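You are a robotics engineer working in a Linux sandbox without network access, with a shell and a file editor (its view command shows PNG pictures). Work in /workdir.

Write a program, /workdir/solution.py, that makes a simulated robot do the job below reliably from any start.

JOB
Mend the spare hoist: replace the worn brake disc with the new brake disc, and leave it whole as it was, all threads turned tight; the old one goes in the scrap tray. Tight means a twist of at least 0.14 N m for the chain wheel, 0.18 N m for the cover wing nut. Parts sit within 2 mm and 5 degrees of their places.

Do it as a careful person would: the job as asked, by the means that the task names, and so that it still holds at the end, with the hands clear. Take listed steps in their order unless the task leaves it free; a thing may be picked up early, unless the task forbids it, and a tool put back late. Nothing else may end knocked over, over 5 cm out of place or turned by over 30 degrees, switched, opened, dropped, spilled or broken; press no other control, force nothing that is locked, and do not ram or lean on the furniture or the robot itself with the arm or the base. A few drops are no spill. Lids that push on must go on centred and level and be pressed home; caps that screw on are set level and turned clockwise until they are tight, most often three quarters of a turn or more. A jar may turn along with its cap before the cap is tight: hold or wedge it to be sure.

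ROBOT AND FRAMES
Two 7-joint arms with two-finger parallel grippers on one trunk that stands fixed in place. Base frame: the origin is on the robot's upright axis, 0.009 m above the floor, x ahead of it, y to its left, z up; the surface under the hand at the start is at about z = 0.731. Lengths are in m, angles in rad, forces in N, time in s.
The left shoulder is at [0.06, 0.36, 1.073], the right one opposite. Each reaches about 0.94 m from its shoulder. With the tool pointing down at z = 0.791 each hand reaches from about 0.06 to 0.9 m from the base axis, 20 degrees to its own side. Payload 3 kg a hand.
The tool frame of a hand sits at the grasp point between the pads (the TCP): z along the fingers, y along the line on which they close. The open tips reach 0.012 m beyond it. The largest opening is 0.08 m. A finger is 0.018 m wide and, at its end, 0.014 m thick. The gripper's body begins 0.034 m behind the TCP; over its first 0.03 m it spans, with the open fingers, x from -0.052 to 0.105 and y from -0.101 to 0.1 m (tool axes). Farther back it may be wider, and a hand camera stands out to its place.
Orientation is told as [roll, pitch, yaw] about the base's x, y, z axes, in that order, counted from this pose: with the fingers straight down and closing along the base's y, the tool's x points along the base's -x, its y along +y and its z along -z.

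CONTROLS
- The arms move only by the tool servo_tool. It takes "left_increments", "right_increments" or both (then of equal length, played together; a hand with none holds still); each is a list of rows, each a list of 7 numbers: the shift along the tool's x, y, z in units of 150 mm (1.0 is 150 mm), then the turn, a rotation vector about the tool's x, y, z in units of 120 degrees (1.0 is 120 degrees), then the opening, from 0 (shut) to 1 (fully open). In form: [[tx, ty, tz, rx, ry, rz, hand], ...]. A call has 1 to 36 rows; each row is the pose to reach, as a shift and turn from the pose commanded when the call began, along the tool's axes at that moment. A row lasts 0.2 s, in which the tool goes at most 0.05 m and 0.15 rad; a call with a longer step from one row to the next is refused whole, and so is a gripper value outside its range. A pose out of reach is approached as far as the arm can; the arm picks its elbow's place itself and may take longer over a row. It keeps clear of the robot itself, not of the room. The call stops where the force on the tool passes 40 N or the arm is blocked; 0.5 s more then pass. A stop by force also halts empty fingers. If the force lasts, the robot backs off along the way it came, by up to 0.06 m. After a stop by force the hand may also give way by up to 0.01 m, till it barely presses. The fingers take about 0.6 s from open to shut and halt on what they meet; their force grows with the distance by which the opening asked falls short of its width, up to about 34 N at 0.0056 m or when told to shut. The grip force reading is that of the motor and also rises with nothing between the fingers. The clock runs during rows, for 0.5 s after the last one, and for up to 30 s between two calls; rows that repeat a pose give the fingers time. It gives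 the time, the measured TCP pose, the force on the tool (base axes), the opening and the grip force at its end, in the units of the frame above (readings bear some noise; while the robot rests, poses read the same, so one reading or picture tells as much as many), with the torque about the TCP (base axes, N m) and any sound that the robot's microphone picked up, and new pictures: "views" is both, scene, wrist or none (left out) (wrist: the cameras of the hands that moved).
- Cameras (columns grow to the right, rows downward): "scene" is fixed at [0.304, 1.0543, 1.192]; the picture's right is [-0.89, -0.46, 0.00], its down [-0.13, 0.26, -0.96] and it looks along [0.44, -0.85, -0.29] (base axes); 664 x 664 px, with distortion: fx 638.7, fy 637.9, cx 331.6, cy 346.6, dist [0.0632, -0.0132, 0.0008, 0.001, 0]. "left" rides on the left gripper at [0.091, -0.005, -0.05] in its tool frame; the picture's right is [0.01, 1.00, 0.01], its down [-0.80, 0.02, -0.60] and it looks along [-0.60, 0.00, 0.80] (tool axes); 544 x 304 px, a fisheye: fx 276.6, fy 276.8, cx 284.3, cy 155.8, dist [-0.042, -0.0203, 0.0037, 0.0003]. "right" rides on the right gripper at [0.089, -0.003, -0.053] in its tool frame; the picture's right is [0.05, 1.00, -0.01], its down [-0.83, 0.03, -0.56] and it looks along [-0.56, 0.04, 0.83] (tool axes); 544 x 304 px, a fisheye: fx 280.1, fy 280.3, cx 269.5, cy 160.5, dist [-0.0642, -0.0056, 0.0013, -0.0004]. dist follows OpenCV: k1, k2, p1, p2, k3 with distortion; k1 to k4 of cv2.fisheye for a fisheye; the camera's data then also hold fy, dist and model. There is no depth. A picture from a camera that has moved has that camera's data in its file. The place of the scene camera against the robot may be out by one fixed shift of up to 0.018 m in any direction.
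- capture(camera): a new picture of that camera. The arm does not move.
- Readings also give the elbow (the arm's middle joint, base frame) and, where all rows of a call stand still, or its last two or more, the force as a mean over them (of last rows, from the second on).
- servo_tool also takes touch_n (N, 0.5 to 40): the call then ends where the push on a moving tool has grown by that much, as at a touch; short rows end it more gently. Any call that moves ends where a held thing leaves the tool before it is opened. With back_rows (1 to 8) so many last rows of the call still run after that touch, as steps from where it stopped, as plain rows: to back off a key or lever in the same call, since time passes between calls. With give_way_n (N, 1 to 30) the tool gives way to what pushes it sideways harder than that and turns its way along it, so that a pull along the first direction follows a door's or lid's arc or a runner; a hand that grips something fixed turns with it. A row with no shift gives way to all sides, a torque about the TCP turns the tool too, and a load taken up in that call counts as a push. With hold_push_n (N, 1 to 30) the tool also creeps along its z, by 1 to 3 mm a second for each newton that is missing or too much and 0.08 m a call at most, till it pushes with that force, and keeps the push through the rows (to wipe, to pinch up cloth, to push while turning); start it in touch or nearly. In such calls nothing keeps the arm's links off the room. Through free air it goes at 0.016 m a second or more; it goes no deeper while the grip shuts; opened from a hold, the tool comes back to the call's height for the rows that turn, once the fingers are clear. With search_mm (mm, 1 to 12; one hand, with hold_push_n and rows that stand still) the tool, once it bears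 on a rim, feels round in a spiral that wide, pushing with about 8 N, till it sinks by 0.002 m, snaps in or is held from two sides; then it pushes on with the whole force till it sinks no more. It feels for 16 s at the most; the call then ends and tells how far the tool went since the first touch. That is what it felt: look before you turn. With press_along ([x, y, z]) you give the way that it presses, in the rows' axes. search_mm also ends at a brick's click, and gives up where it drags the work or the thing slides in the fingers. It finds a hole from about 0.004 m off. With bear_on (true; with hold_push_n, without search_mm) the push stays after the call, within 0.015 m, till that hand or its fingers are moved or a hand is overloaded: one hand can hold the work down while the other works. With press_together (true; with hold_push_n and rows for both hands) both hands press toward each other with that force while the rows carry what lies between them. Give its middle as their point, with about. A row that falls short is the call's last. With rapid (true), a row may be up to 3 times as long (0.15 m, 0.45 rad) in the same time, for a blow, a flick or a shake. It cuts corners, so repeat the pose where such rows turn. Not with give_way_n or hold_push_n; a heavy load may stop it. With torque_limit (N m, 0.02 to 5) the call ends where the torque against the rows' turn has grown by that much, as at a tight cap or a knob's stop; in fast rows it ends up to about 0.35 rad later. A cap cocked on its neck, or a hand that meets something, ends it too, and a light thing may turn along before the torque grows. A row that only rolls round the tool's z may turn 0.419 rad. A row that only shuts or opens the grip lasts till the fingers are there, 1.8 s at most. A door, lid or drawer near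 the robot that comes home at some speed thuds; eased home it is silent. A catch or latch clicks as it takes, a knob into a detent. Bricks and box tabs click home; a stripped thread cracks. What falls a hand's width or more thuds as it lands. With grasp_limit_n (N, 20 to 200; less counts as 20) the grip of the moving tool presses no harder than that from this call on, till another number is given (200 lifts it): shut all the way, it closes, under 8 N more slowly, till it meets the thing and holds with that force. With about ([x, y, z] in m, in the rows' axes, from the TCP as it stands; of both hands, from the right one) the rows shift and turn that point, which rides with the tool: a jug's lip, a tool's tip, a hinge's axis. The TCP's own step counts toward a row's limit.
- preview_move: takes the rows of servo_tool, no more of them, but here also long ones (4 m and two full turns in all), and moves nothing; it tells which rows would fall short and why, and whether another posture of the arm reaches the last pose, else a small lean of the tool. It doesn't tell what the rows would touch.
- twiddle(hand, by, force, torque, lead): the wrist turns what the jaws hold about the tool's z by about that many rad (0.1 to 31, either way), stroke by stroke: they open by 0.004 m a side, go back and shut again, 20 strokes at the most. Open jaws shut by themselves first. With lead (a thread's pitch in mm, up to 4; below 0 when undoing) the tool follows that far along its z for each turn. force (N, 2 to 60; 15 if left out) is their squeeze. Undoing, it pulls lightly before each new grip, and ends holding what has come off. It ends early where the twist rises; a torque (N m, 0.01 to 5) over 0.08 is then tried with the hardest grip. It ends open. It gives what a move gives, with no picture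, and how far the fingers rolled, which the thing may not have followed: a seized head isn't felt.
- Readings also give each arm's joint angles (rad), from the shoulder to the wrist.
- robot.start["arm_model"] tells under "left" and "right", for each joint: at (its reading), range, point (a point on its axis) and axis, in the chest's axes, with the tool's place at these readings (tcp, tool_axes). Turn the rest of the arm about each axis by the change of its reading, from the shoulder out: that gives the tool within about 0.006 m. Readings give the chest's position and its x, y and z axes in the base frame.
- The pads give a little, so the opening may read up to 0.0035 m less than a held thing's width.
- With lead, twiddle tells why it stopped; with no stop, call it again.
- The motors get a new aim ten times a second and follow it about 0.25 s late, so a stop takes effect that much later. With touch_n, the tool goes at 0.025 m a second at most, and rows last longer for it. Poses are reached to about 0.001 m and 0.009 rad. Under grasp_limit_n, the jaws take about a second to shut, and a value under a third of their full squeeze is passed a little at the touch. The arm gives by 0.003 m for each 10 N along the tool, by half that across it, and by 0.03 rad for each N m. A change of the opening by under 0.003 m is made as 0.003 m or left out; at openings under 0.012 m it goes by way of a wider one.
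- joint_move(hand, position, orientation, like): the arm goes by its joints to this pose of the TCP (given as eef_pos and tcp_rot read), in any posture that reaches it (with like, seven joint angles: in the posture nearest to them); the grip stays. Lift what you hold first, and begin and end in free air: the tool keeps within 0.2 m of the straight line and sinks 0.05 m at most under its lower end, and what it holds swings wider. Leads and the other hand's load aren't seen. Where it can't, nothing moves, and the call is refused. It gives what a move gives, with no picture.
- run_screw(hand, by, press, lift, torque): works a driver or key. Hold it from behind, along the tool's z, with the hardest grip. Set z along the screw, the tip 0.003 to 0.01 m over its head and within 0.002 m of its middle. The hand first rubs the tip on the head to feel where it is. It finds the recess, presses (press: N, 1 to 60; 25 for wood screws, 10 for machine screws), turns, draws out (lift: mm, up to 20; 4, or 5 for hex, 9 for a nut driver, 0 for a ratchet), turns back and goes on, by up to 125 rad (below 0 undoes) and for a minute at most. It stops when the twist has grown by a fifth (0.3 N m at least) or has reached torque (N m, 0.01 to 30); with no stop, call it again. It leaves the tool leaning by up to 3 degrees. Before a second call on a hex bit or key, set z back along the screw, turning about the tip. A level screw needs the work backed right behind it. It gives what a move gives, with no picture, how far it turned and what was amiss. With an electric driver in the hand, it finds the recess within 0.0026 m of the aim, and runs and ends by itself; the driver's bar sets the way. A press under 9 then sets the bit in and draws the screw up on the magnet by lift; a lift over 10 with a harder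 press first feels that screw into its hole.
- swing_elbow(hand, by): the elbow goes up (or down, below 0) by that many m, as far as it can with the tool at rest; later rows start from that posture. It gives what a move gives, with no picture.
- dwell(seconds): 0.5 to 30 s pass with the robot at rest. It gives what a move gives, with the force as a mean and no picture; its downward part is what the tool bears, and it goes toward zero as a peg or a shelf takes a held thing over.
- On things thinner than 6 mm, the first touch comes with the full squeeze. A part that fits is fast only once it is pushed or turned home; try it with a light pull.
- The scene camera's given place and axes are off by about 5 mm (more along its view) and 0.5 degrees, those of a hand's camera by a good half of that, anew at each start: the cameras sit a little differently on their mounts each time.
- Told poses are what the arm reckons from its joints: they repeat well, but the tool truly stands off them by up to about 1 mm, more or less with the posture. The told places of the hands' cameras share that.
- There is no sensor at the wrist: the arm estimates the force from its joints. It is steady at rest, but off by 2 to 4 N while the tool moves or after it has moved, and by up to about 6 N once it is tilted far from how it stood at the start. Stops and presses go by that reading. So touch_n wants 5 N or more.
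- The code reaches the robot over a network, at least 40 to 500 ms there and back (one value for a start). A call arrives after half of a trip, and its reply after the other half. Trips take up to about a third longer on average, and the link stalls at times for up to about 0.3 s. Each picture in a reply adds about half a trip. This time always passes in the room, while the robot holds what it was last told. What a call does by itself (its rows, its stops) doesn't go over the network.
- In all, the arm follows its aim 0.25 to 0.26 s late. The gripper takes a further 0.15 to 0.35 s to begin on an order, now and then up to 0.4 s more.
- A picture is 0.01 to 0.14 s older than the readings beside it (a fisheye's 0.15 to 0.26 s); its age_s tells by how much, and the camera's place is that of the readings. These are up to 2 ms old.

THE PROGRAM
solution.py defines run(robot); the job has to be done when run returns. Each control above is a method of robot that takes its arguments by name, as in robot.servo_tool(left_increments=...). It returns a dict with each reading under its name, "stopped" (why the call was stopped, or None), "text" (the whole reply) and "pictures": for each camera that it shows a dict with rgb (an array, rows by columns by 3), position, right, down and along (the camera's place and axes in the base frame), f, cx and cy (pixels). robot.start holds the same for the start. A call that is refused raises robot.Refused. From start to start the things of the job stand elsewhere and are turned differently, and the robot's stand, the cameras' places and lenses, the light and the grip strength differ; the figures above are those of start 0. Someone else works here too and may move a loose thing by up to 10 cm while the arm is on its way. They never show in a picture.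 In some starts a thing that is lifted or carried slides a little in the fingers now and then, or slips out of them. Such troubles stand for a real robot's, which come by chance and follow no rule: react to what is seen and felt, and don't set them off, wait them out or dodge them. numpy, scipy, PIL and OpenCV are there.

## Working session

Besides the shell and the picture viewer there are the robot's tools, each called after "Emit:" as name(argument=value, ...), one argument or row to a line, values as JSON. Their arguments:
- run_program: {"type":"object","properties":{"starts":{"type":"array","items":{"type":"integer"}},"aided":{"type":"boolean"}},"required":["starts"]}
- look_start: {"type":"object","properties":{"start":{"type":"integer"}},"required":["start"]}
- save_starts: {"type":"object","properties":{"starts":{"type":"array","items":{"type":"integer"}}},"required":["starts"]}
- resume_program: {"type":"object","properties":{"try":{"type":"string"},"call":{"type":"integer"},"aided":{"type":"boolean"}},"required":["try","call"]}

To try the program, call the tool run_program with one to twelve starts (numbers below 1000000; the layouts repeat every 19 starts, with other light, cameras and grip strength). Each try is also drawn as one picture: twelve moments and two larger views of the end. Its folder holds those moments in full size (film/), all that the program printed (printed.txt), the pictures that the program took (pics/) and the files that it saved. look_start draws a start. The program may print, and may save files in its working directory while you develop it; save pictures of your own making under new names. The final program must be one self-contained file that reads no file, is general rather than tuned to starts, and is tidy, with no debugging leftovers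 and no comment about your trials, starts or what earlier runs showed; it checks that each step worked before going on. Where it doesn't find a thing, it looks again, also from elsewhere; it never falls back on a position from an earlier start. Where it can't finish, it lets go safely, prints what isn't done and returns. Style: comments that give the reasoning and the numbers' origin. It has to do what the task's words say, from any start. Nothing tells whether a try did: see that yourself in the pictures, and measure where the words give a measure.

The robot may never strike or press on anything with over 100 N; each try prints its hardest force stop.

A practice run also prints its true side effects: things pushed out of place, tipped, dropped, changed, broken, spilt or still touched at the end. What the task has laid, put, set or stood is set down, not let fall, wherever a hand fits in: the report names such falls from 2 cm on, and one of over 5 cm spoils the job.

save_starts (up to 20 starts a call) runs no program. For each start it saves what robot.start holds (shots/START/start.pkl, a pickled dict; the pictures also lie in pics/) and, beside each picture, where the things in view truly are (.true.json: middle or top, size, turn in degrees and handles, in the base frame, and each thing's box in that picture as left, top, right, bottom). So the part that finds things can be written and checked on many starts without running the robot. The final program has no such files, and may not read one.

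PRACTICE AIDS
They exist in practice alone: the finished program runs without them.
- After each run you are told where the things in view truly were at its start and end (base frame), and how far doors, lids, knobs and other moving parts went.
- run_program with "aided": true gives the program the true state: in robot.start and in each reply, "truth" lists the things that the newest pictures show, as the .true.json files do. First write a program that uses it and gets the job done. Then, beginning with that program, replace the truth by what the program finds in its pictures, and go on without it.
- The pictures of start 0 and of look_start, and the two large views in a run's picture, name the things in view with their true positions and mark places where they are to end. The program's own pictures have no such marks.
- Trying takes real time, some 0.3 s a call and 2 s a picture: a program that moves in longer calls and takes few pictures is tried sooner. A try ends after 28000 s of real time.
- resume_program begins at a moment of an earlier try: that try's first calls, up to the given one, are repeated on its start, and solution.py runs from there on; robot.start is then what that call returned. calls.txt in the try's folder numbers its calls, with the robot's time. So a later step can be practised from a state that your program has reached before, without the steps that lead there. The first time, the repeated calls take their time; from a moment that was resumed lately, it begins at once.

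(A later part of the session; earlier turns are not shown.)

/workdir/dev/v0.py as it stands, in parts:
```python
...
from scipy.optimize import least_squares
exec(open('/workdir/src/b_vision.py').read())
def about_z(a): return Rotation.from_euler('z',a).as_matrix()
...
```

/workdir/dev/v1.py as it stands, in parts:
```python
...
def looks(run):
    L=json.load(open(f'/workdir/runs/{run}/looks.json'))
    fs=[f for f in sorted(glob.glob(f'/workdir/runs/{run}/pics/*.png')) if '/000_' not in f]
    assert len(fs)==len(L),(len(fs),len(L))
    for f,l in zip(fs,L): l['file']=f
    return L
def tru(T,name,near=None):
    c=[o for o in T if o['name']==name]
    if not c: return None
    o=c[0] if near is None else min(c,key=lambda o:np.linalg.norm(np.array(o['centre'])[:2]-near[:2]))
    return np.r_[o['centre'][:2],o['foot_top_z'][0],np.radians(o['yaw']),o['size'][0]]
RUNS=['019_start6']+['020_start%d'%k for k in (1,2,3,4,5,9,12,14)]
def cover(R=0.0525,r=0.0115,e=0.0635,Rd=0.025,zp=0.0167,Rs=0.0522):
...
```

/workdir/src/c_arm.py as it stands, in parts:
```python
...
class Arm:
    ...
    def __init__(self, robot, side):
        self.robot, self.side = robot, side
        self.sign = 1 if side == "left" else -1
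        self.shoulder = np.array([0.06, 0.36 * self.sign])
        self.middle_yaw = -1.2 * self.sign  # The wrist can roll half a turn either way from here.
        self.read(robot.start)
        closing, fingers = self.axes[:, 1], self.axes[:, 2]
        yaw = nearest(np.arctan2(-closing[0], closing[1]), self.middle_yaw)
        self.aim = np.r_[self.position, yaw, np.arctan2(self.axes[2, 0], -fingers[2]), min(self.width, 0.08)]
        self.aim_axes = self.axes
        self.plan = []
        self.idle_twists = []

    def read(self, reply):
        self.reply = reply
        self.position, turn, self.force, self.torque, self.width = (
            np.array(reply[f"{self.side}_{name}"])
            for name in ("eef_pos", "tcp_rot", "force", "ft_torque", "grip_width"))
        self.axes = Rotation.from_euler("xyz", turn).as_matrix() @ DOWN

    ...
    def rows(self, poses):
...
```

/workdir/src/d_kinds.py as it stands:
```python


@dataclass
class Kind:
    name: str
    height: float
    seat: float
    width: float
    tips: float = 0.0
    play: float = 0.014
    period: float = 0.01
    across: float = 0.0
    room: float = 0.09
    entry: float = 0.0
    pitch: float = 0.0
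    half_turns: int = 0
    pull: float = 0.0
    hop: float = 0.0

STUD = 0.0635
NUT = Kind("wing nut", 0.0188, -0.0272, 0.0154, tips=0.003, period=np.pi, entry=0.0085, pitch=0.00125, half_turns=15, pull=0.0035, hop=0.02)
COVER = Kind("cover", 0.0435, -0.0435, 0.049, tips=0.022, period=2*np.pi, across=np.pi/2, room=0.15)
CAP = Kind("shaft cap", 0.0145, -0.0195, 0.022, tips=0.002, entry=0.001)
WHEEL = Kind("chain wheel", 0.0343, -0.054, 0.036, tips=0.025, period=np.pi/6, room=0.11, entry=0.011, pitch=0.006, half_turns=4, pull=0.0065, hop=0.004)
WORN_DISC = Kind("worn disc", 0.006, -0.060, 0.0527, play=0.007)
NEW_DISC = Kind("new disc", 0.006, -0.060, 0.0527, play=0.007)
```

View /workdir/pics/m.png

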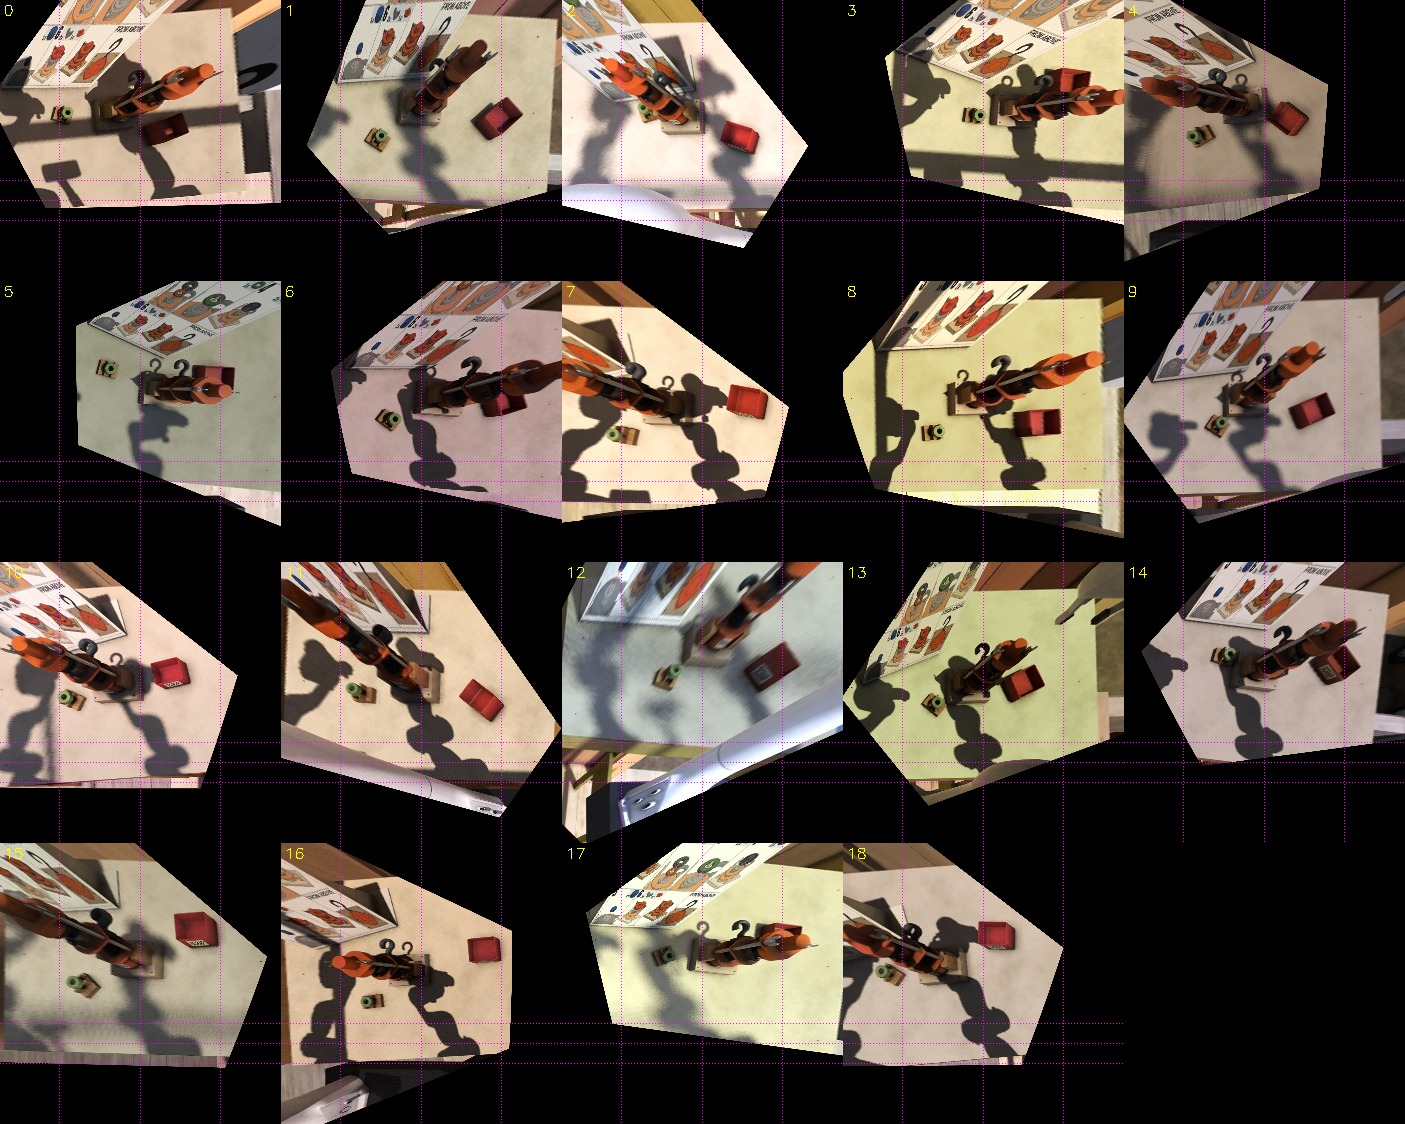

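```bash
cd /workdir && cat > src/a_head.py <<'E'
"""Replace the worn brake disc of the spare hoist.

As on the leaflet, the two wing nuts, the cover, the shaft cap and the chain
wheel come off and are stood on the table; the worn disc goes into the scrap
tray, the new one takes its seat, and the rest goes back in reverse order.

Things are found by matching their edges in the hand cameras' pictures. Every
grip is checked by its width, every seat by touch, every thread by its twist.
"""

from dataclasses import dataclass

import cv2
import numpy as np
from scipy.optimize import least_squares
from scipy.spatial import ConvexHull
from scipy.spatial.transform import Rotation

UP = np.array([0.0, 0.0, 1.0])


class Trouble(Exception):
    """A step did not work."""


def about_z(angle):
    return Rotation.from_euler("z", angle).as_matrix()


def nearest(angle, target, period=2 * np.pi):
    """The angle, give or take whole periods, that lies closest to `target`."""
    return target + (angle - target + period / 2) % period - period / 2


def apart(a, b):
    """The distance between points as seen from above."""
    return np.linalg.norm(a[..., :2] - b[..., :2], axis=-1)


E
cat > src/b_vision.py <<'E'
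# --------------------------------------------------------------------------
# Shapes and pictures
# --------------------------------------------------------------------------

def circle(radius, x=0.0, sides=48):
    angles = np.arange(sides) * 2 * np.pi / sides
    return np.stack([x + radius * np.cos(angles), radius * np.sin(angles)], 1)


def grid_about(centre, span, step):
    """A level square of points, rows by columns by 3."""
    marks = step * np.arange(-round(span / step), round(span / step) + 1)
    return centre + np.dstack([*np.meshgrid(marks, marks), np.zeros((len(marks),) * 2)])


class Prism:
    """The convex hull of a flat outline, drawn out from `low` to `high` along the third axis."""

    def __init__(self, outline, low, high, axes=np.eye(3)):
        outline = outline[ConvexHull(outline).vertices]
        n = len(outline)
        lower, upper = (np.c_[outline, np.full(n, z)] @ axes.T for z in (low, high))
        following = np.roll(np.arange(n), -1)
        walls = np.cross(lower[following] - lower, axes[:, 2])
        walls /= np.linalg.norm(walls, axis=1, keepdims=True)
        self.normals = np.vstack([walls, -axes[:, 2], axes[:, 2]])
        self.offsets = np.r_[(walls * lower).sum(1), -low, high]
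        self.starts = np.vstack([lower, upper, lower[following]])
        self.ends = np.vstack([lower[following], upper[following], upper[following]])
        self.faces = np.c_[np.tile(np.arange(n), 3), np.r_[[n] * n, [n + 1] * n, following]]

    def edges(self, eye, spacing):
        """Points and directions along the outline and the sharp creases seen from `eye`."""
        facing = (self.normals @ eye > self.offsets)[self.faces]
        sharp = (self.normals[self.faces[:, 0]] * self.normals[self.faces[:, 1]]).sum(1) < 0.5
        drawn = (facing[:, 0] != facing[:, 1]) | (facing[:, 0] & sharp)
        starts, runs = self.starts[drawn], (self.ends - self.starts)[drawn]
        lengths = np.linalg.norm(runs, axis=1)
        reached = np.r_[0, np.cumsum(lengths)]
        marks = np.arange(spacing / 2, reached[-1], spacing)
        which = np.searchsorted(reached, marks) - 1
        tangents = runs[which] / lengths[which, None]
        return starts[which] + tangents * (marks - reached[which])[:, None], tangents

    def hides(self, points, eye):
        """Whether the sight lines from these points to `eye` pass through the prism."""
        outside = points @ self.normals.T - self.offsets + 2e-4  # So that it does not hide its own skin.
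        rate = (eye - points) @ self.normals.T + 1e-12
        crossing = -outside / rate
        enter = np.where(rate < 0, crossing, 0).max(-1)
        leave = np.where(rate > 0, crossing, 1).min(-1)
        return np.maximum(enter, 0) < leave


class View:
    """One picture of a hand camera, with the maps that the finders work on."""

    def __init__(self, picture, mount):
        self.picture = picture
        self.remount(mount)
        rgb = cv2.GaussianBlur(picture["rgb"].astype(np.float32), (0, 0), 0.8)
        # Logarithms make a contrast count the same in sun and in shade; the
        # offset keeps the grain of the darkest pixels from counting as one.
        self.log = np.log(rgb + 10.0)
        across, down = (cv2.Sobel(self.log, cv2.CV_32F, i, 1 - i, scale=1 / 8) for i in (1, 0))
        self.slopes = np.dstack([(a * b).mean(2) for a, b in ((across, across), (across, down), (down, down))])

    def remount(self, mount):
        """Correct the told camera pose by a shift and a turn in the camera's own axes."""
        told = np.array([self.picture[k] for k in ("right", "down", "along")]).T
        self.eye = np.array(self.picture["position"]) + told @ mount[:3]
        self.axes = told @ Rotation.from_rotvec(mount[3:]).as_matrix()

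    def project(self, points):
        """Pixels of base-frame points; what lies outside the lens's field lands off the picture."""
        x, y, z = np.moveaxis((points - self.eye) @ self.axes, -1, 0)
        lens = self.picture
        radius = np.hypot(x, y) + 1e-9
        angle = np.arctan2(radius, z)
        gain = angle * np.polyval([*lens["dist"][::-1], 1], angle ** 2) / radius
        pixels = np.stack([lens["cx"] + lens["f"] * x * gain, lens["cy"] + lens["fy"] * y * gain], -1)
        pixels[angle > 1.0] = -100.0  # The fisheyes' pictures turn black beyond this angle.
        return pixels

    @staticmethod
    def sample(image, pixels):
        """Values of a map at a two-dimensional array of pixels; zero off the picture."""
        chunks = np.array_split(pixels.astype(np.float32), len(pixels) // 30000 + 1)  # OpenCV's limit on rows.
        return np.vstack([cv2.remap(image, chunk, None, cv2.INTER_LINEAR) for chunk in chunks])

    def tinted(self, points, hue):
        """Where these points show a colour. The table fills most of a picture, so the median is the colour cast."""
        strength = self.log @ np.float32(hue)
        return self.sample(strength - np.median(strength[:, 60:-60]), self.project(points)) > 1

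    def edges(self, shape, place, turn, scale):
        """A shape's visible edges, some 3 pixels apart: points in its own frame, their pixels and normals."""
        eye = (self.eye - place) @ turn / scale
        spacing = 3 * np.linalg.norm(eye) / self.picture["f"]
        points, tangents = map(np.vstack, zip(*(prism.edges(eye, spacing) for prism in shape)))
        seen = ~np.any([prism.hides(points, eye) for prism in shape], 0)
        pixels, ahead = (self.project(place + scale * p[seen] @ turn.T) for p in (points, points + 1e-4 * tangents))
        runs = (ahead - pixels) / (np.linalg.norm(ahead - pixels, axis=1, keepdims=True) + 1e-12)
        return points[seen], pixels, runs[:, ::-1] * [1, -1]

    def steepness(self, pixels, normals):
        """How fast the colour changes at these pixels: along the normals, and at right angles to them."""
        xx, xy, yy = np.moveaxis(self.sample(self.slopes, pixels), -1, 0)
        x, y = normals.T
        across = xx * x * x + 2 * xy * x * y + yy * y * y
        return np.sqrt(np.maximum([across, xx + yy - across], 0))

    def merits(self, shape, places, turn, scale):
        """For neighbouring places of a shape: near 1 if all its edges show, about 0 on plain ground and in clutter."""
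        points, _, normals = self.edges(shape, places.mean(0), turn, scale)
        few = slice(None, None, len(points) // 100 + 1)
        across, along = self.steepness(self.project(places[:, None] + scale * points[few] @ turn.T), normals[few])
        return ((across - along) / (across + along + 0.03)).mean(1)  # 0.03 is about twice the grain.

    def nearest_edges(self, pixels, normals, reach):
        """The steepest point within `reach` pixels along each normal, and whether it is an edge."""
        offsets = np.arange(-reach, reach + 0.5)
        across, along = self.steepness(pixels + offsets[:, None, None] * normals, normals)
        best, each = across[1:-1].argmax(0) + 1, np.arange(len(pixels))
        before, peak, after = (across[best + k, each] for k in (-1, 0, 1))
        found = (peak > np.maximum(before, after)) & (peak > 2 * along[best, each] + 0.01)
        summit = offsets[best] + (after - before) / np.maximum(4 * peak - 2 * before - 2 * after, 1e-6)
        return pixels + summit[:, None] * normals, found


def match(views, kind, scale, places):
    """The merit, place and yaw at which the views show a kind of part best."""
    places = np.reshape(places, (-1, 3))
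    best = (0.0, places[0], 0.0)
    if kind.hue:
        spots = scale * np.c_[circle(0.37 * kind.width, sides=8), np.full(8, kind.height)]  # On its top face.
        places = places[np.max([view.tinted(places[:, None] + spots, kind.hue).mean(1) for view in views], 0) > 0.6]
    cells = places // 0.06 @ [1, 100, 10000]  # Within a cell, the part shows the camera much the same side.
    for cell in np.unique(cells):
        near = places[cells == cell]
        for yaw in np.arange(0, kind.period, 0.13):
            merits = np.mean([view.merits(kind.shape, near, about_z(yaw), scale) for view in views], 0)
            if merits.max() > best[0]:
                best = merits.max(), near[merits.argmax()], yaw
    return best


def fit(views, kind, guess, slack):
    """Draw a kind of part onto the edges in the views, to a fraction of a pixel.

    `guess` is [x, y, z, yaw, scale], followed by the camera's mount if that is
    to be found too; `slack` tells how far each of these is likely to be off.
    """
    def misses(change, marks):
        state = guess + change * slack
        result = [change]
        for view, (points, targets, normals) in zip(views, marks):
            if len(state) > 5:
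                view.remount(state[5:])
            pixels = view.project(state[:3] + state[4] * points @ about_z(state[3]).T)
            miss = ((pixels - targets) * normals).sum(1)
            result.append(np.sign(miss) * np.sqrt(np.log1p(4 * miss ** 2)) / 2)  # A stray edge counts little.
        return np.concatenate(result)

    def marks_in(view, state, reach):
        points, pixels, normals = view.edges(kind.shape, state[:3], about_z(state[3]), state[4])
        targets, found = view.nearest_edges(pixels, normals, reach)
        return points[found], targets[found], normals[found]

    best = np.zeros(len(guess))
    for pixels_off in (6, 5, 4, 4, 3, 3, 2, 2):
        best = least_squares(misses, best, max_nfev=20,
                             args=([marks_in(view, guess + best * slack, pixels_off) for view in views],)).x
    return guess + best * slack


E
cat > src/c_kinds.py <<'E'
# --------------------------------------------------------------------------
# The hoist's parts
# --------------------------------------------------------------------------

@dataclass
class Kind:
    """A part's build, in metres at scale 1, as measured on a hoist whose cover is 0.15 m long."""

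    name: str
    shape: list  # Prisms, from the middle of its foot.
    height: float
    seat: float  # The foot's height in the whole hoist, counted from the top of the cover's dome.
    width: float  # Between the pads.
    tips: float = 0.0  # How high over the foot the fingertips end.
    play: float = 0.014  # How much wider the fingers open. Any more would rub the dome at the nuts.
    squeeze: float = 200  # The grip's limit in N; 200 is none.
    period: float = 0.1  # It looks the same after this turn; a small step stands for a round part.
    across: float = 0.0  # The hand's yaw against the part's.
    hue: tuple = ()
    room: float = 0.09  # What it needs to itself on the table.
    pitch: float = 0.0
    pull: float = 0.0065  # The arm gives 3 mm for 10 N, so aiming this much higher is a pull of 20 N.
    hop: float = 0.004  # How far the open fingers rise to roll back over it.


# Weights on the logarithms of red, green and blue. Their sum is about 2 on things of that colour and 0 on the table.
REDDISH, GREEN, BLUE = (3.6, -3.6, 0), (-6, 12, -6), (-2, 0, 2)

STUD = 0.0635  # From the shaft to either stud.
TABLE = -0.161  # From the top of the dome.
REST = 0.017  # The height of the new disc's wooden rest.
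TRAY_RIM, TRAY_FLOOR = 0.028, 0.004

UPRIGHT = Rotation.from_euler("x", 90, degrees=True).as_matrix()
WING = np.array([(6, 1), (13, 6), (17.2, 13), (16.5, 17), (13, 18.8), (10, 17), (6, 9)]) / 1000
DISC_SHAPE = [Prism(circle(0.027), 0, 0.006), Prism(circle(0.0128), 0.0059, 0.006)]

# A nut is held by its hub, with the wings standing out between the fingers.
NUT = Kind("wing nut",
           [Prism(circle(0.008), 0, 0.01), Prism(circle(0.004), 0.0099, 0.01),
            Prism(WING, -0.0018, 0.0018, UPRIGHT), Prism(WING * [-1, 1], -0.0018, 0.0018, UPRIGHT)],
           height=0.0188, seat=-0.0272, width=0.0154, tips=0.003, period=np.pi, pitch=0.00125, pull=0.0035, hop=0.02)
# The dome's wall is thin enough for a pad to dig in, so it is held gently and where its top backs it.
COVER = Kind("cover",
             [Prism(np.vstack([circle(0.0525), circle(0.0115, STUD), circle(0.0115, -STUD)]), 0.0147, 0.0167),
              Prism(circle(0.0522), 0, 0.0157), Prism(circle(0.025), 0.0157, 0.0435)],
             height=0.0435, seat=-0.0435, width=0.049, tips=0.031, squeeze=20, period=np.pi, across=np.pi / 2,
             hue=REDDISH, room=0.14)
CAP = Kind("shaft cap", [Prism(circle(0.0115), 0, 0.0145)],
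           height=0.0145, seat=-0.0195, width=0.022, tips=0.002, hue=BLUE)
WHEEL = Kind("chain wheel",
             [Prism(circle(0.046), 0.0195, 0.0225), Prism(circle(0.046), 0.004, 0.007),
              Prism(circle(0.0187), 0.022, 0.0343), Prism(circle(0.007), 0.0342, 0.0343)],
             height=0.0343, seat=-0.054, width=0.036, tips=0.025, room=0.11, pitch=0.006)
WORN_DISC = Kind("worn disc", DISC_SHAPE, height=0.006, seat=-0.06, width=0.0527, play=0.007, room=0.12)
NEW_DISC = Kind("new disc", DISC_SHAPE, height=0.006, seat=-0.06, width=0.0527, play=0.007, room=0.12, hue=GREEN)


E
mkdir -p old && mv src/d_kinds.py src/c_arm.py src/e_job.py old/ && cat > dev/v2.py <<'E'
import json,glob,sys,time,pickle,os
from PIL import Image
exec(''.join(open('/workdir/src/'+f).read() for f in ('a_head.py','b_vision.py','c_kinds.py')))
np.set_printoptions(precision=2,suppress=True,linewidth=200)
def load(f):
    p=json.load(open(f.replace('.png','.json'))); p['rgb']=np.array(Image.open(f).convert('RGB')); return p
def looks(run):
    L=json.load(open(f'/workdir/runs/{run}/looks.json'))
    fs=[f for f in sorted(glob.glob(f'/workdir/runs/{run}/pics/*.png'),key=lambda f:int(os.path.basename(f).split('_')[0])) if '/000_' not in f][-len(L):]
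    for f,l in zip(fs,L): l['file']=f
    return L
def tru(T,name,near=None):
    c=[o for o in T if o['name']==name]
    if not c: return None
    o=c[0] if near is None else min(c,key=lambda o:np.linalg.norm(np.array(o['centre'])[:2]-near[:2]))
    return np.r_[o['centre'][:2],o['foot_top_z'][0],np.radians(o['yaw']),o['size'][0]]
RUNS=['019_start6']+['020_start%d'%k for k in (1,2,3,4,5,9,12,14)]
def overlay(v,items,sc=3,crop=None,gamma=0.7):
    im=(255*(v.picture['rgb']/255.)**gamma).astype(np.uint8)
    im=cv2.resize(im,None,fx=sc,fy=sc,interpolation=cv2.INTER_CUBIC); al=[]
    for shape,pos,R,s in items:
        px=v.edges(shape,pos,R,s)[1]; al.append(px)
        for q in px: cv2.circle(im,tuple(np.round(((q+0.5)*sc-0.5)*8).astype(int)),8,(0,255,255),-1,cv2.LINE_AA,3)
    if crop:
        c=np.median(np.vstack(al),0)*sc; im=cv2.getRectSubPix(im,crop,(float(c[0]),float(c[1])))
    return im
def grid(ims,cols,name='/workdir/pics/m.png'):
    ims=list(ims)
    while len(ims)%cols: ims.append(ims[0]*0)
    Image.fromarray(np.vstack([np.hstack(ims[i:i+cols]) for i in range(0,len(ims),cols)])).save(name)
E
cat > dev/f7.py <<'E'
exec(open('/workdir/dev/v2.py').read())
fits={(a[0],a[1]):a for a in pickle.load(open('dev/fits.pkl','rb'))}
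for run in RUNS:
    L=looks(run); T=sum((l['truth'] for l in L[:6]),[]); t=tru(T,'hoist cover'); d=tru(T,'new brake disc')
    V=[View(load(l['file']),np.zeros(6)) for l in L[:2]]
    t0=time.time()
    m,p,y=match(V,COVER,1.0,[grid_about([0.7,0,z],0.3,0.003) for z in np.arange(0.83,0.885,0.01)])
    t1=time.time()
    _,_,_,r,H,_=fits[run,'left']; s=r[4]; tab=H+TABLE*s
    V[0].remount(r[5:])
    m2,p2,_=match(V[:1],NEW_DISC,s,grid_about([0.65,0.15,tab+REST],0.35,0.003))
    out=[]
    v=View(load([l for l in L if l['side']=='left' and l['tag']=='survey'][-1]['file']),r[5:])
    for k in (NUT,WHEEL,WORN_DISC): out.append(match(V[:1],k,s,grid_about([0.5,0.4,tab],0.06,0.002))[0])
    for k in (NUT,WHEEL,WORN_DISC): out.append(match([v],k,s,grid_about([*t[:2],tab],0.1,0.002))[0])
    print(run,'%.2f'%m,(p-t[:3])*1000,'%.0f'%np.degrees(nearest(y,t[3],np.pi)-t[3]),'%.1fs'%(t1-t0),'disc %.2f'%m2,(p2-d[:3])*1000,'false',np.array(out))
E
python3 dev/f7.py
```

```text
019_start6 0.33 [-1. -4. -4.] -3 5.3s disc 0.61 [ 1.   -1.   -0.47] false [0.06 0.03 0.02 0.31 0.27 0.2 ]
020_start1 0.32 [ 0. -3. -5.] -5 5.8s disc 0.54 [ 2.    1.   -1.02] false [0.06 0.04 0.04 0.29 0.34 0.22]
020_start2 0.33 [ 2. -2. -8.] -2 4.7s disc 0.47 [ 0.   -2.    0.27] false [0.22 0.24 0.17 0.25 0.41 0.19]
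020_start3 0.33 [ 0. -1. -6.] 3 4.6s disc 0.57 [ 1.   -2.    0.28] false [0.36 0.12 0.17 0.3  0.44 0.18]
020_start4 0.21 [-73. -93. -24.] -52 4.2s disc 0.58 [ 2.   -1.   -0.92] false [0.1  0.05 0.08 0.24 0.41 0.21]
020_start5 0.35 [ 1.  3. -6.] -2 4.7s disc 0.54 [ 3.    1.   -0.44] false [0.06 0.05 0.05 0.28 0.34 0.17]
020_start9 0.41 [-1. -2. -6.] -2 6.6s disc 0.58 [2.   0.   0.01] false [0.16 0.08 0.1  0.27 0.38 0.17]
020_start12 0.26 [  2.   0. -10.] -2 5.6s disc 0.57 [1.   0.   0.94] false [0.14 0.09 0.07 0.24 0.3  0.16]
020_start14 0.43 [-4.  2.  2.] -1 6.0s disc 0.51 [ 2.    1.   -1.05] false [0.05 0.03 0.03 0.26 0.37 0.21]
```

```bash
cd /workdir && python3 - <<'E'
s=open('src/b_vision.py').read()
old=s[s.index('        """For neighbouring places'):s.index('    def nearest_edges')]
new='''        """For neighbouring places of a shape: near 1 if all its edges show, about 0 on plain ground.

        Only the direction in which they show worst counts, as a shadow's straight edge bears out just one.
        """
        points, _, normals = (a[::len(a) // 100 + 1] for a in self.edges(shape, places.mean(0), turn, scale))
        across, along = self.steepness(self.project(places[:, None] + scale * points @ turn.T), normals)
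        shown = (across - along) / (across + along + 0.03)  # 0.03 is about twice the grain.
        shares = (normals @ circle(1, sides=8)[:4].T) ** 2
        return (shown @ shares / shares.sum(0)).min(1)

'''
open('src/b_vision.py','w').write(s.replace(old,new))
E
cat > dev/f8.py <<'E'
exec(open('/workdir/dev/v2.py').read())
SH={'wing nut':(NUT,'cover wing nut'),'cover':(COVER,'hoist cover'),'shaft cap':(CAP,'shaft cap'),'chain wheel':(WHEEL,'chain wheel'),'new disc':(NEW_DISC,'new brake disc'),'tray':(WORN_DISC,'worn brake disc'),'':(NEW_DISC,'new brake disc')}
for run,side,F,r,H,t in pickle.load(open('dev/fits.pkl','rb')):
    for l in looks(run):
        if l['side']!=side or l['tag'] not in SH: continue
        k,name=SH[l['tag']]; v=View(load(l['file']),r[5:]); tn=tru(l['truth'],name,v.eye+0.15*v.axes[:,2])
        if tn is None or (tn[2]>0.8 and k is WORN_DISC): continue
        s=r[4]
        m,p,y=match([v],k,s,grid_about(tn[:3],0.02,0.001))
        G=grid_about(tn[:3],0.06,0.002); G=G[apart(G,tn)>0.04]
        print(run,side[0],name,tn[2],'%.2f'%m,(p-tn[:3])*1000,'false %.2f'%match([v],k,s,G)[0])
E
python3 dev/f7.py; python3 dev/f8.py
```

```text
019_start6 0.27 [-1. -1. -4.] -3 4.4s disc 0.56 [ 1.   -1.   -0.47] false [0.05 0.02 0.02 0.2  0.23 0.12]
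020_start1 0.29 [ 0. -3. -5.] -5 5.4s disc 0.48 [ 2.    1.   -1.02] false [0.04 0.03 0.03 0.17 0.32 0.14]
020_start2 0.27 [ 2. -2. -8.] -2 4.7s disc 0.45 [0.   1.   0.27] false [0.1  0.19 0.12 0.22 0.4  0.18]
020_start3 0.28 [ 0. -1. -6.] 3 4.9s disc 0.51 [ 1.   -2.    0.28] false [0.07 0.06 0.13 0.2  0.38 0.13]
020_start4 0.17 [-4. -3. -4.] 7 4.5s disc 0.56 [ 2.   -1.   -0.92] false [0.09 0.04 0.06 0.21 0.39 0.18]
020_start5 0.41 [ -92. -186.   24.] -17 4.9s disc 0.53 [ 3.    1.   -0.44] false [0.05 0.04 0.03 0.21 0.3  0.13]
020_start9 0.36 [-1. -2. -6.] -2 6.0s disc 0.55 [2.   0.   0.01] false [0.04 0.04 0.03 0.19 0.33 0.14]
020_start12 0.24 [  2.   0. -10.] -2 5.4s disc 0.56 [1.   0.   0.94] false [0.13 0.07 0.05 0.17 0.29 0.15]
020_start14 0.38 [-4.  2.  2.] -1 6.2s disc 0.47 [ 2.    1.   -1.05] false [0.04 0.02 0.03 0.18 0.34 0.13]
019_start6 l new brake disc 0.75 0.68 [-1.  0.  0.] false 0.00
019_start6 l new brake disc 0.837 0.45 [-1.  1.  0.] false 0.00
019_start6 r cover wing nut 0.872 0.23 [-1. -1.  0.] false 0.18
019_start6 r cover wing nut 0.871 0.28 [-2. -2.  0.] false 0.18
019_start6 r worn brake disc 0.736 0.45 [-1.  2.  0.] false 0.15
019_start6 r chain wheel 0.732 0.50 [-1. -3.  0.] false 0.05
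019_start6 r shaft cap 0.732 0.59 [-1. -4.  0.] false 0.00
019_start6 r hoist cover 0.732 0.49 [-1. -3.  0.] false 0.07
019_start6 r cover wing nut 0.732 0.46 [ 0. -3.  0.] false 0.21
020_start1 l cover wing nut 0.872 0.37 [0. 0. 0.] false 0.16
020_start1 r cover wing nut 0.87 0.24 [0. 1. 0.] false 0.18
020_start2 l cover wing nut 0.864 0.26 [-1.  1.  0.] false 0.19
020_start2 l new brake disc 0.749 0.67 [-1.  0.  0.] false 0.00
020_start2 l new brake disc 0.832 0.39 [0. 1. 0.] false 0.00
020_start2 l chain wheel 0.733 0.62 [-1.  1.  0.] false 0.05
020_start2 l shaft cap 0.733 0.48 [-2.  1.  0.] false 0.00
020_start2 l hoist cover 0.733 0.58 [-1.  1.  0.] false 0.09
020_start2 l cover wing nut 0.733 0.35 [-1.  1.  0.] false 0.12
020_start2 r cover wing nut 0.864 0.33 [0. 0. 0.] false 0.20
020_start2 r worn brake disc 0.737 0.47 [-1. -1.  0.] false 0.11
020_start2 r cover wing nut 0.733 0.31 [0. 0. 0.] false 0.12
020_start4 l cover wing nut 0.87 0.24 [0. 0. 0.] false 0.17
020_start4 r cover wing nut 0.871 0.26 [0. 0. 0.] false 0.19
020_start5 r cover wing nut 0.871 0.22 [ 0. -1.  0.] false 0.17
020_start5 r cover wing nut 0.871 0.26 [-1. -1.  0.] false 0.12
020_start9 l cover wing nut 0.861 0.28 [ 0. -1.  0.] false 0.19
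020_start9 l cover wing nut 0.862 0.37 [0. 0. 0.] false 0.19
020_start9 l new brake disc 0.748 0.70 [-1. -1.  0.] false 0.00
020_start9 l new brake disc 0.83 0.41 [0. 0. 0.] false 0.00
020_start9 l chain wheel 0.731 0.57 [0. 0. 0.] false 0.06
020_start9 l shaft cap 0.731 0.47 [0. 1. 0.] false 0.00
020_start9 l hoist cover 0.731 0.58 [0. 1. 0.] false 0.09
020_start9 r worn brake disc 0.735 0.48 [ 0. -1.  0.] false 0.15
020_start12 l cover wing nut 0.875 0.23 [1. 2. 0.] false 0.18
020_start12 r cover wing nut 0.875 0.27 [-1.  0.  0.] false 0.14
020_start14 l cover wing nut 0.886 0.35 [0. 0. 0.] false 0.15
020_start14 l cover wing nut 0.887 0.38 [0. 0. 0.] false 0.11
020_start14 r worn brake disc 0.751 0.56 [-1.  0.  0.] false 0.16<string>:161: RuntimeWarning: invalid value encountered in divide
```

```bash
cd /workdir && sed -i 's|return (shown @ shares / shares.sum(0)).min(1)|return (shown @ shares / np.maximum(shares.sum(0), len(points) / 3)).min(1)|' src/b_vision.py && python3 dev/f7.py | cut -c1-90
cat > src/d_arm.py <<'E'
# --------------------------------------------------------------------------
# The arms
# --------------------------------------------------------------------------

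DOWN = np.diag([-1.0, 1.0, -1.0])  # The tool's axes with the fingers straight down.
WIDE_OPEN = 0.08
ROW_UNITS = np.r_[[0.15] * 3, [np.radians(120)] * 3, WIDE_OPEN]
TIP = 0.0128  # How far the shut fingertips reach beyond the TCP.
WRIST = 0.2  # How far the wrist lies behind the TCP.
REACH = 0.78  # How far from its shoulder, seen from above, the wrist gets with ease.


def attitude(yaw, lean):
    """The tool's axes, turned by `yaw` and leaning so that the camera's side rises."""
    return about_z(yaw) @ DOWN @ Rotation.from_euler("y", lean).as_matrix()


def to_wrist(yaw, lean):
    return -WRIST * attitude(yaw, lean)[:, 2]


class Arm:
    """One arm. A pose is [x, y, z, yaw, lean, opening], with the yaw not wrapped.

    Rows count from the commanded pose, which the robot does not tell, and the
    measured one is up to 0.5 mm off it by friction. So the commanded pose is
    kept here by reckoning (`aim`) and only drawn toward the readings.
    """

    def __init__(self, robot, side):
        self.robot, self.side = robot, side
        self.sign = 1 if side == "left" else -1
        self.shoulder = np.array([0.06, 0.36 * self.sign])
        self.middle_yaw = -1.2 * self.sign  # Over the hoist, the last joint is then in the middle of its range.
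        self.read(robot.start)
        closing, fingers = self.axes[:, 1], self.axes[:, 2]
        yaw = nearest(np.arctan2(-closing[0], closing[1]), self.middle_yaw)
        self.aim = np.r_[self.position, yaw, np.arctan2(self.axes[2, 0], -fingers[2]), min(self.width, WIDE_OPEN)]
        self.aim_axes = self.axes
        self.plan = []
        self.idle_twists = []  # The twist readings in free air, whose mean is their bias.
        self.mount = np.zeros(6)  # How its camera sits off the told pose.
        self.dome = None  # The top of the hoist by its own reckoning, which is a millimetre off the other's.

    def read(self, reply):
        self.reply = reply
        self.position, turn, self.force, self.torque, self.width = (
            np.array(reply[f"{self.side}_{name}"])
            for name in ("eef_pos", "tcp_rot", "force", "ft_torque", "grip_width"))
        self.axes = Rotation.from_euler("xyz", turn).as_matrix() @ DOWN

    @property
    def yaw(self):
        return nearest(np.arctan2(-self.axes[0, 1], self.axes[1, 1]), self.aim[3])

    def within_reach(self, at, yaw, lean):
        """This place of the TCP, drawn toward the shoulder if need be."""
        out = (at + to_wrist(yaw, lean))[:2] - self.shoulder
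        return at - np.r_[out, 0] * max(0, 1 - REACH / np.linalg.norm(out))

    def then(self, at=None, z=None, yaw=None, lean=None, opening=None, step=0.04, turn=0.14, rest=0):
        """Add a leg to the plan, in rows of at most `step` and `turn`, and `rest` still rows.

        It is the wrist that goes straight, so all of a leg is within reach if its ends are.
        """
        start = self.plan[-1] if self.plan else self.aim
        goal = start.copy()
        if at is not None:
            goal[:len(at)] = at
        for index, value in enumerate((z, yaw, lean, opening), 2):
            if value is not None:
                goal[index] = value
        change = goal - start
        swing = WRIST * abs(change[3]) * max(start[4], goal[4])
        rows = int(np.ceil(max((np.linalg.norm(change[:3]) + swing) / step, np.hypot(*change[3:5]) / turn, 1)))
        for share in np.minimum(np.arange(1, rows + rest + 1) / rows, 1):
            pose = np.r_[start[:5] + share * change[:5], goal[5]]
            pose[:3] += (1 - share) * to_wrist(*start[3:5]) + share * to_wrist(*goal[3:5]) - to_wrist(*pose[3:5])
            self.plan.append(pose)
        return self

    def play(self, **options):
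        """Carry out the plan; False if it was stopped."""
        plan, self.plan = np.array(self.plan), []
        while len(plan):
            poses, plan = plan[:36], plan[36:]
            try:
                self.read(self.robot.servo_tool(**{f"{self.side}_increments": self.rows(poses)}, **options))
            except self.robot.Refused as refusal:
                raise Trouble(f"a move was refused: {refusal}") from refusal
            if self.reply["stopped"]:
                self.take_stop(poses)
                return False
            self.aim, self.aim_axes = poses[-1].copy(), attitude(*poses[-1, 3:5])
        return True

    def rows(self, poses):
        rows, turn = [], np.zeros(3)
        for pose in poses:
            last, turn = turn, Rotation.from_matrix(self.aim_axes.T @ attitude(*pose[3:5])).as_rotvec()
            if turn @ last < -1:  # Past half a turn the rotation vector flips; carry it on instead.
                turn *= 1 - 2 * np.pi / np.linalg.norm(turn)
            shift = self.aim_axes.T @ (pose - self.aim)[:3]
            rows.append((np.r_[shift, turn, pose[5]] / ROW_UNITS).tolist())
        return rows

    def take_stop(self, poses):
        """After a stop the robot aims at where the tool got to: on the rows' line after a touch, else as measured."""
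        moving = np.ptp(np.vstack([self.aim, poses])[:, :4], axis=0) > 1e-5
        misses = [np.linalg.norm(pose[:3] - self.position) + 0.1 * np.linalg.norm(attitude(*pose[3:5]) - self.axes)
                  for pose in poses]
        self.aim = poses[np.argmin(misses)].copy()
        self.aim[:4] = np.where(moving, np.r_[self.position, self.yaw], self.aim[:4])
        self.aim_axes = attitude(*self.aim[3:5])
        if "row's line" not in self.reply["stopped"]:
            self.trim(1.0)
        if "left the tool" in self.reply["stopped"]:
            raise Trouble(f"it slipped out of the {self.side} hand")

    def trim(self, share):
        """Draw the reckoned aim toward the measured pose."""
        self.aim[:3] += share * (self.position - self.aim[:3])
        miss = Rotation.from_matrix(self.aim_axes.T @ self.axes).as_rotvec()
        self.aim_axes = self.aim_axes @ Rotation.from_rotvec(share * miss).as_matrix()

    def go(self, **options):
        """Carry out a plan that ends in free air, and see to it that the tool gets there."""
        goal = self.plan[-1]
        for _ in range(4):
            if not self.then(goal, rest=1).play(**options):
                raise Trouble(f"the {self.side} hand met something on its way")
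            arrived = (np.linalg.norm(self.position - goal[:3]) < 0.0015
                       and np.abs(self.axes - attitude(*goal[3:5])).max() < 0.02)
            self.trim(0.4 if arrived else 0.9)
            if arrived:
                self.idle_twists.append(self.torque[2])
                return
        raise Trouble(f"the {self.side} hand cannot reach {goal[:3].round(3)}")

    def creep(self):
        """Like `go`, but slowly, and stopped by a light touch."""
        self.go(touch_n=12)

    def touch(self, lowest):
        """Feel downward; the TCP's height at the touch.

        The force estimate is noisy, so a stop only counts once it repeats.
        """
        last = np.inf
        while not self.then(z=lowest - 0.004, step=0.002).play(touch_n=5.5):  # The arm gives 4 mm for that force.
            if last - self.position[2] < 0.0007:
                return self.position[2]
            last = self.position[2]
        raise Trouble(f"the {self.side} hand felt nothing beneath it")

    def open_to(self, opening):
        """Set the fingers and wait for them: the gripper may begin most of a second late."""
        for _ in range(3):
            self.then(opening=opening).play()
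            if abs(self.width - opening) < 0.003:
                break
        return self

    def look(self):
        self.then(rest=3).play()  # The picture is up to 0.26 s older than the pose that comes with it.
        return View(self.robot.capture(camera=self.side)["pictures"][self.side], self.mount)


E
grep -n "" runs/020_start2/log.txt | grep -E "pinch|fit_new|scrap" | sed 's/, /,/g' | cut -c1-215
```

```text
019_start6 0.27 [-1. -1. -4.] -3 4.3s disc 0.56 [ 1.   -1.   -0.47] false [0.05 0.02 0.02 
020_start1 0.29 [ 0. -3. -5.] -5 5.1s disc 0.48 [ 2.    1.   -1.02] false [0.04 0.03 0.03 
020_start2 0.27 [ 2. -2. -8.] -2 4.7s disc 0.45 [0.   1.   0.27] false [0.1  0.19 0.12 0.2
020_start3 0.28 [ 0. -1. -6.] 3 5.0s disc 0.51 [ 1.   -2.    0.28] false [0.07 0.06 0.13 0
020_start4 0.17 [-4. -3. -4.] 7 4.9s disc 0.56 [ 2.   -1.   -0.92] false [0.09 0.04 0.06 0
020_start5 0.23 [ 1.  3. -6.] -2 4.3s disc 0.53 [ 3.    1.   -0.44] false [0.05 0.04 0.03 
020_start9 0.36 [-1. -2. -6.] -2 5.9s disc 0.55 [2.   0.   0.01] false [0.04 0.04 0.03 0.1
020_start12 0.24 [  2.   0. -10.] -2 6.6s disc 0.56 [1.   0.   0.94] false [0.13 0.07 0.05
020_start14 0.38 [-4.  2.  2.] -1 6.7s disc 0.47 [ 2.    1.   -1.05] false [0.04 0.02 0.03
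149:423 L pinch_disc/travel/retire/go p=[0.3803,0.4801,1.0993] r=[0.004,0.002,-0.002] F=[0.9,-1.0,-0.4] Tz=-0.18 w=0.0494/0   
150:430 R scrap_worn_disc/pinch_disc/travel/go p=[0.7029,0.059,0.8611] r=[0.0,0.574,-3.124] F=[-3.1,0.9,-1.3] Tz=-0.20 w=0.0359/0   
151:432 R scrap_worn_disc/pinch_disc/touch p=[0.7031,0.0596,0.8525] r=[0.0,0.574,-3.124] F=[-5.8,0.2,1.0] Tz=-0.19 w=0.0359/0 TOUCH  
152:434 R scrap_worn_disc/pinch_disc/touch p=[0.7032,0.0598,0.8525] r=[0.0,0.574,-3.124] F=[-5.5,0.1,0.5] Tz=-0.13 w=0.0359/0 TOUCH  
153:436 R scrap_worn_disc/pinch_disc p=[0.7033,0.059,0.8471] r=[0.0,0.574,-3.124] F=[-4.2,-0.2,-0.8] Tz=-0.08 w=0.0588/0   
154:438 R scrap_worn_disc/pinch_disc/shut p=[0.7033,0.0589,0.8471] r=[0.0,0.574,-3.124] F=[-4.1,-0.2,-0.8] Tz=-0.09 w=0.0512/31   
155:442 R scrap_worn_disc/pinch_disc/go p=[0.7031,0.0588,0.9499] r=[0.0,0.574,-3.124] F=[-4.0,2.5,-3.2] Tz=-0.30 w=0.0512/30   [('worn',0.704,0.059,0.934,-89.0,0)]
156:443 R scrap_worn_disc/pinch_disc/shut p=[0.7031,0.0588,0.9497] r=[0.0,0.574,-3.124] F=[-4.0,2.5,-3.2] Tz=-0.29 w=0.0512/31   
157:446 R scrap_worn_disc/locate_tray/travel/go p=[0.5536,-0.2256,0.8921] r=[0.002,0.577,-3.142] F=[-3.3,1.3,-1.1] Tz=-0.24 w=0.0497/25   [('worn',0.557,-0.226,0.876,-105.0,0)]
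158:450 R scrap_worn_disc/travel/go p=[0.5954,-0.2258,0.7757] r=[0.0,0.381,-3.14] F=[-3.8,0.9,-1.5] Tz=-0.15 w=0.0497/25   [('cap',0.534,0.17,0.733,-90.0,0),('worn',0.596,-0.226,0.753,-104.0,11)]
159:453 R scrap_worn_disc/touch p=[0.5965,-0.2262,0.7574] r=[0.0,0.381,-3.14] F=[-2.3,1.9,-0.2] Tz=-0.18 w=0.0497/25 TOUCH  [('worn',0.597,-0.226,0.737,-104.0,8)]
160:455 R scrap_worn_disc/touch p=[0.5962,-0.2262,0.7553] r=[0.0,0.381,-3.138] F=[-3.7,1.2,-0.5] Tz=-0.18 w=0.0497/25 TOUCH  [('worn',0.597,-0.226,0.738,-104.0,3),('tray',0.595,-0.226,0.733,-107.0,0)]
161:456 R scrap_worn_disc/touch p=[0.5961,-0.2261,0.7532] r=[0.0,0.386,-3.14] F=[-3.3,2.1,-1.7] Tz=-0.26 w=0.0497/25 TOUCH  [('worn',0.597,-0.226,0.737,-105.0,1)]
162:458 R scrap_worn_disc/touch p=[0.5962,-0.2261,0.7529] r=[0.0,0.386,-3.14] F=[-4.0,0.6,0.4] Tz=-0.14 w=0.0497/25 TOUCH  
163:460 R scrap_worn_disc/go p=[0.596,-0.2266,0.9492] r=[0.0,0.386,-3.14] F=[-4.4,2.7,-1.3] Tz=-0.19 w=0.0588/0   [('worn',0.597,-0.226,0.737,-105.0,0)]
164:463 R scrap_worn_disc/locate_tray/travel/go p=[0.5539,-0.2259,0.8936] r=[0.002,0.575,-3.14] F=[-6.1,1.4,-0.5] Tz=-0.18 w=0.0588/0   
167:481 L fit_new_disc/pinch_disc/travel/go p=[0.7327,0.2247,0.7803] r=[0.0,0.576,2.438] F=[3.7,-1.7,-0.3] Tz=0.02 w=0.0359/0   
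168:483 L fit_new_disc/pinch_disc/touch p=[0.7331,0.2249,0.7696] r=[0.0,0.576,2.438] F=[2.8,-1.4,0.4] Tz=0.06 w=0.0359/0 TOUCH  
169:485 L fit_new_disc/pinch_disc/touch p=[0.7333,0.2248,0.7697] r=[0.0,0.576,2.438] F=[2.2,-1.0,1.5] Tz=0.17 w=0.0359/0 TOUCH  
170:487 L fit_new_disc/pinch_disc p=[0.7336,0.2237,0.7642] r=[0.0,0.576,2.447] F=[1.7,-1.5,-0.4] Tz=0.11 w=0.058/0   
171:489 L fit_new_disc/pinch_disc/shut p=[0.7337,0.2239,0.7643] r=[0.0,0.576,2.447] F=[1.8,-1.5,-0.5] Tz=0.10 w=0.051/30   
172:494 L fit_new_disc/pinch_disc/go p=[0.7341,0.2236,0.95] r=[0.0,0.576,2.447] F=[0.1,0.7,-0.1] Tz=-0.28 w=0.051/30   [('new',0.734,0.224,0.935,-74.0,0)]
173:495 L fit_new_disc/pinch_disc/shut p=[0.7341,0.2236,0.9498] r=[0.001,0.576,2.438] F=[1.3,1.1,0.2] Tz=-0.10 w=0.051/30   [('new',0.734,0.224,0.935,-75.0,0)]
174:498 L fit_new_disc/travel/go p=[0.7031,0.0584,0.9084] r=[0.002,0.576,-3.126] F=[2.5,-0.8,1.8] Tz=0.08 w=0.051/30   [('new',0.703,0.058,0.893,-34.0,0),('tray',0.595,-0.226,0.733,-107.0,0)]
175:506 L fit_new_disc/touch p=[0.7035,0.0589,0.8466] r=[0.0,0.576,-3.126] F=[2.1,0.1,0.3] Tz=0.11 w=0.051/30 TOUCH  [('new',0.703,0.059,0.832,-34.0,0)]
176:508 L fit_new_disc/touch p=[0.7035,0.0589,0.8466] r=[0.002,0.576,-3.126] F=[2.3,0.6,0.8] Tz=0.08 w=0.051/30 TOUCH  
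177:511 L fit_new_disc/go p=[0.7025,0.0589,0.9503] r=[0.002,0.576,-3.126] F=[1.4,0.3,-0.7] Tz=-0.02 w=0.058/0   
```

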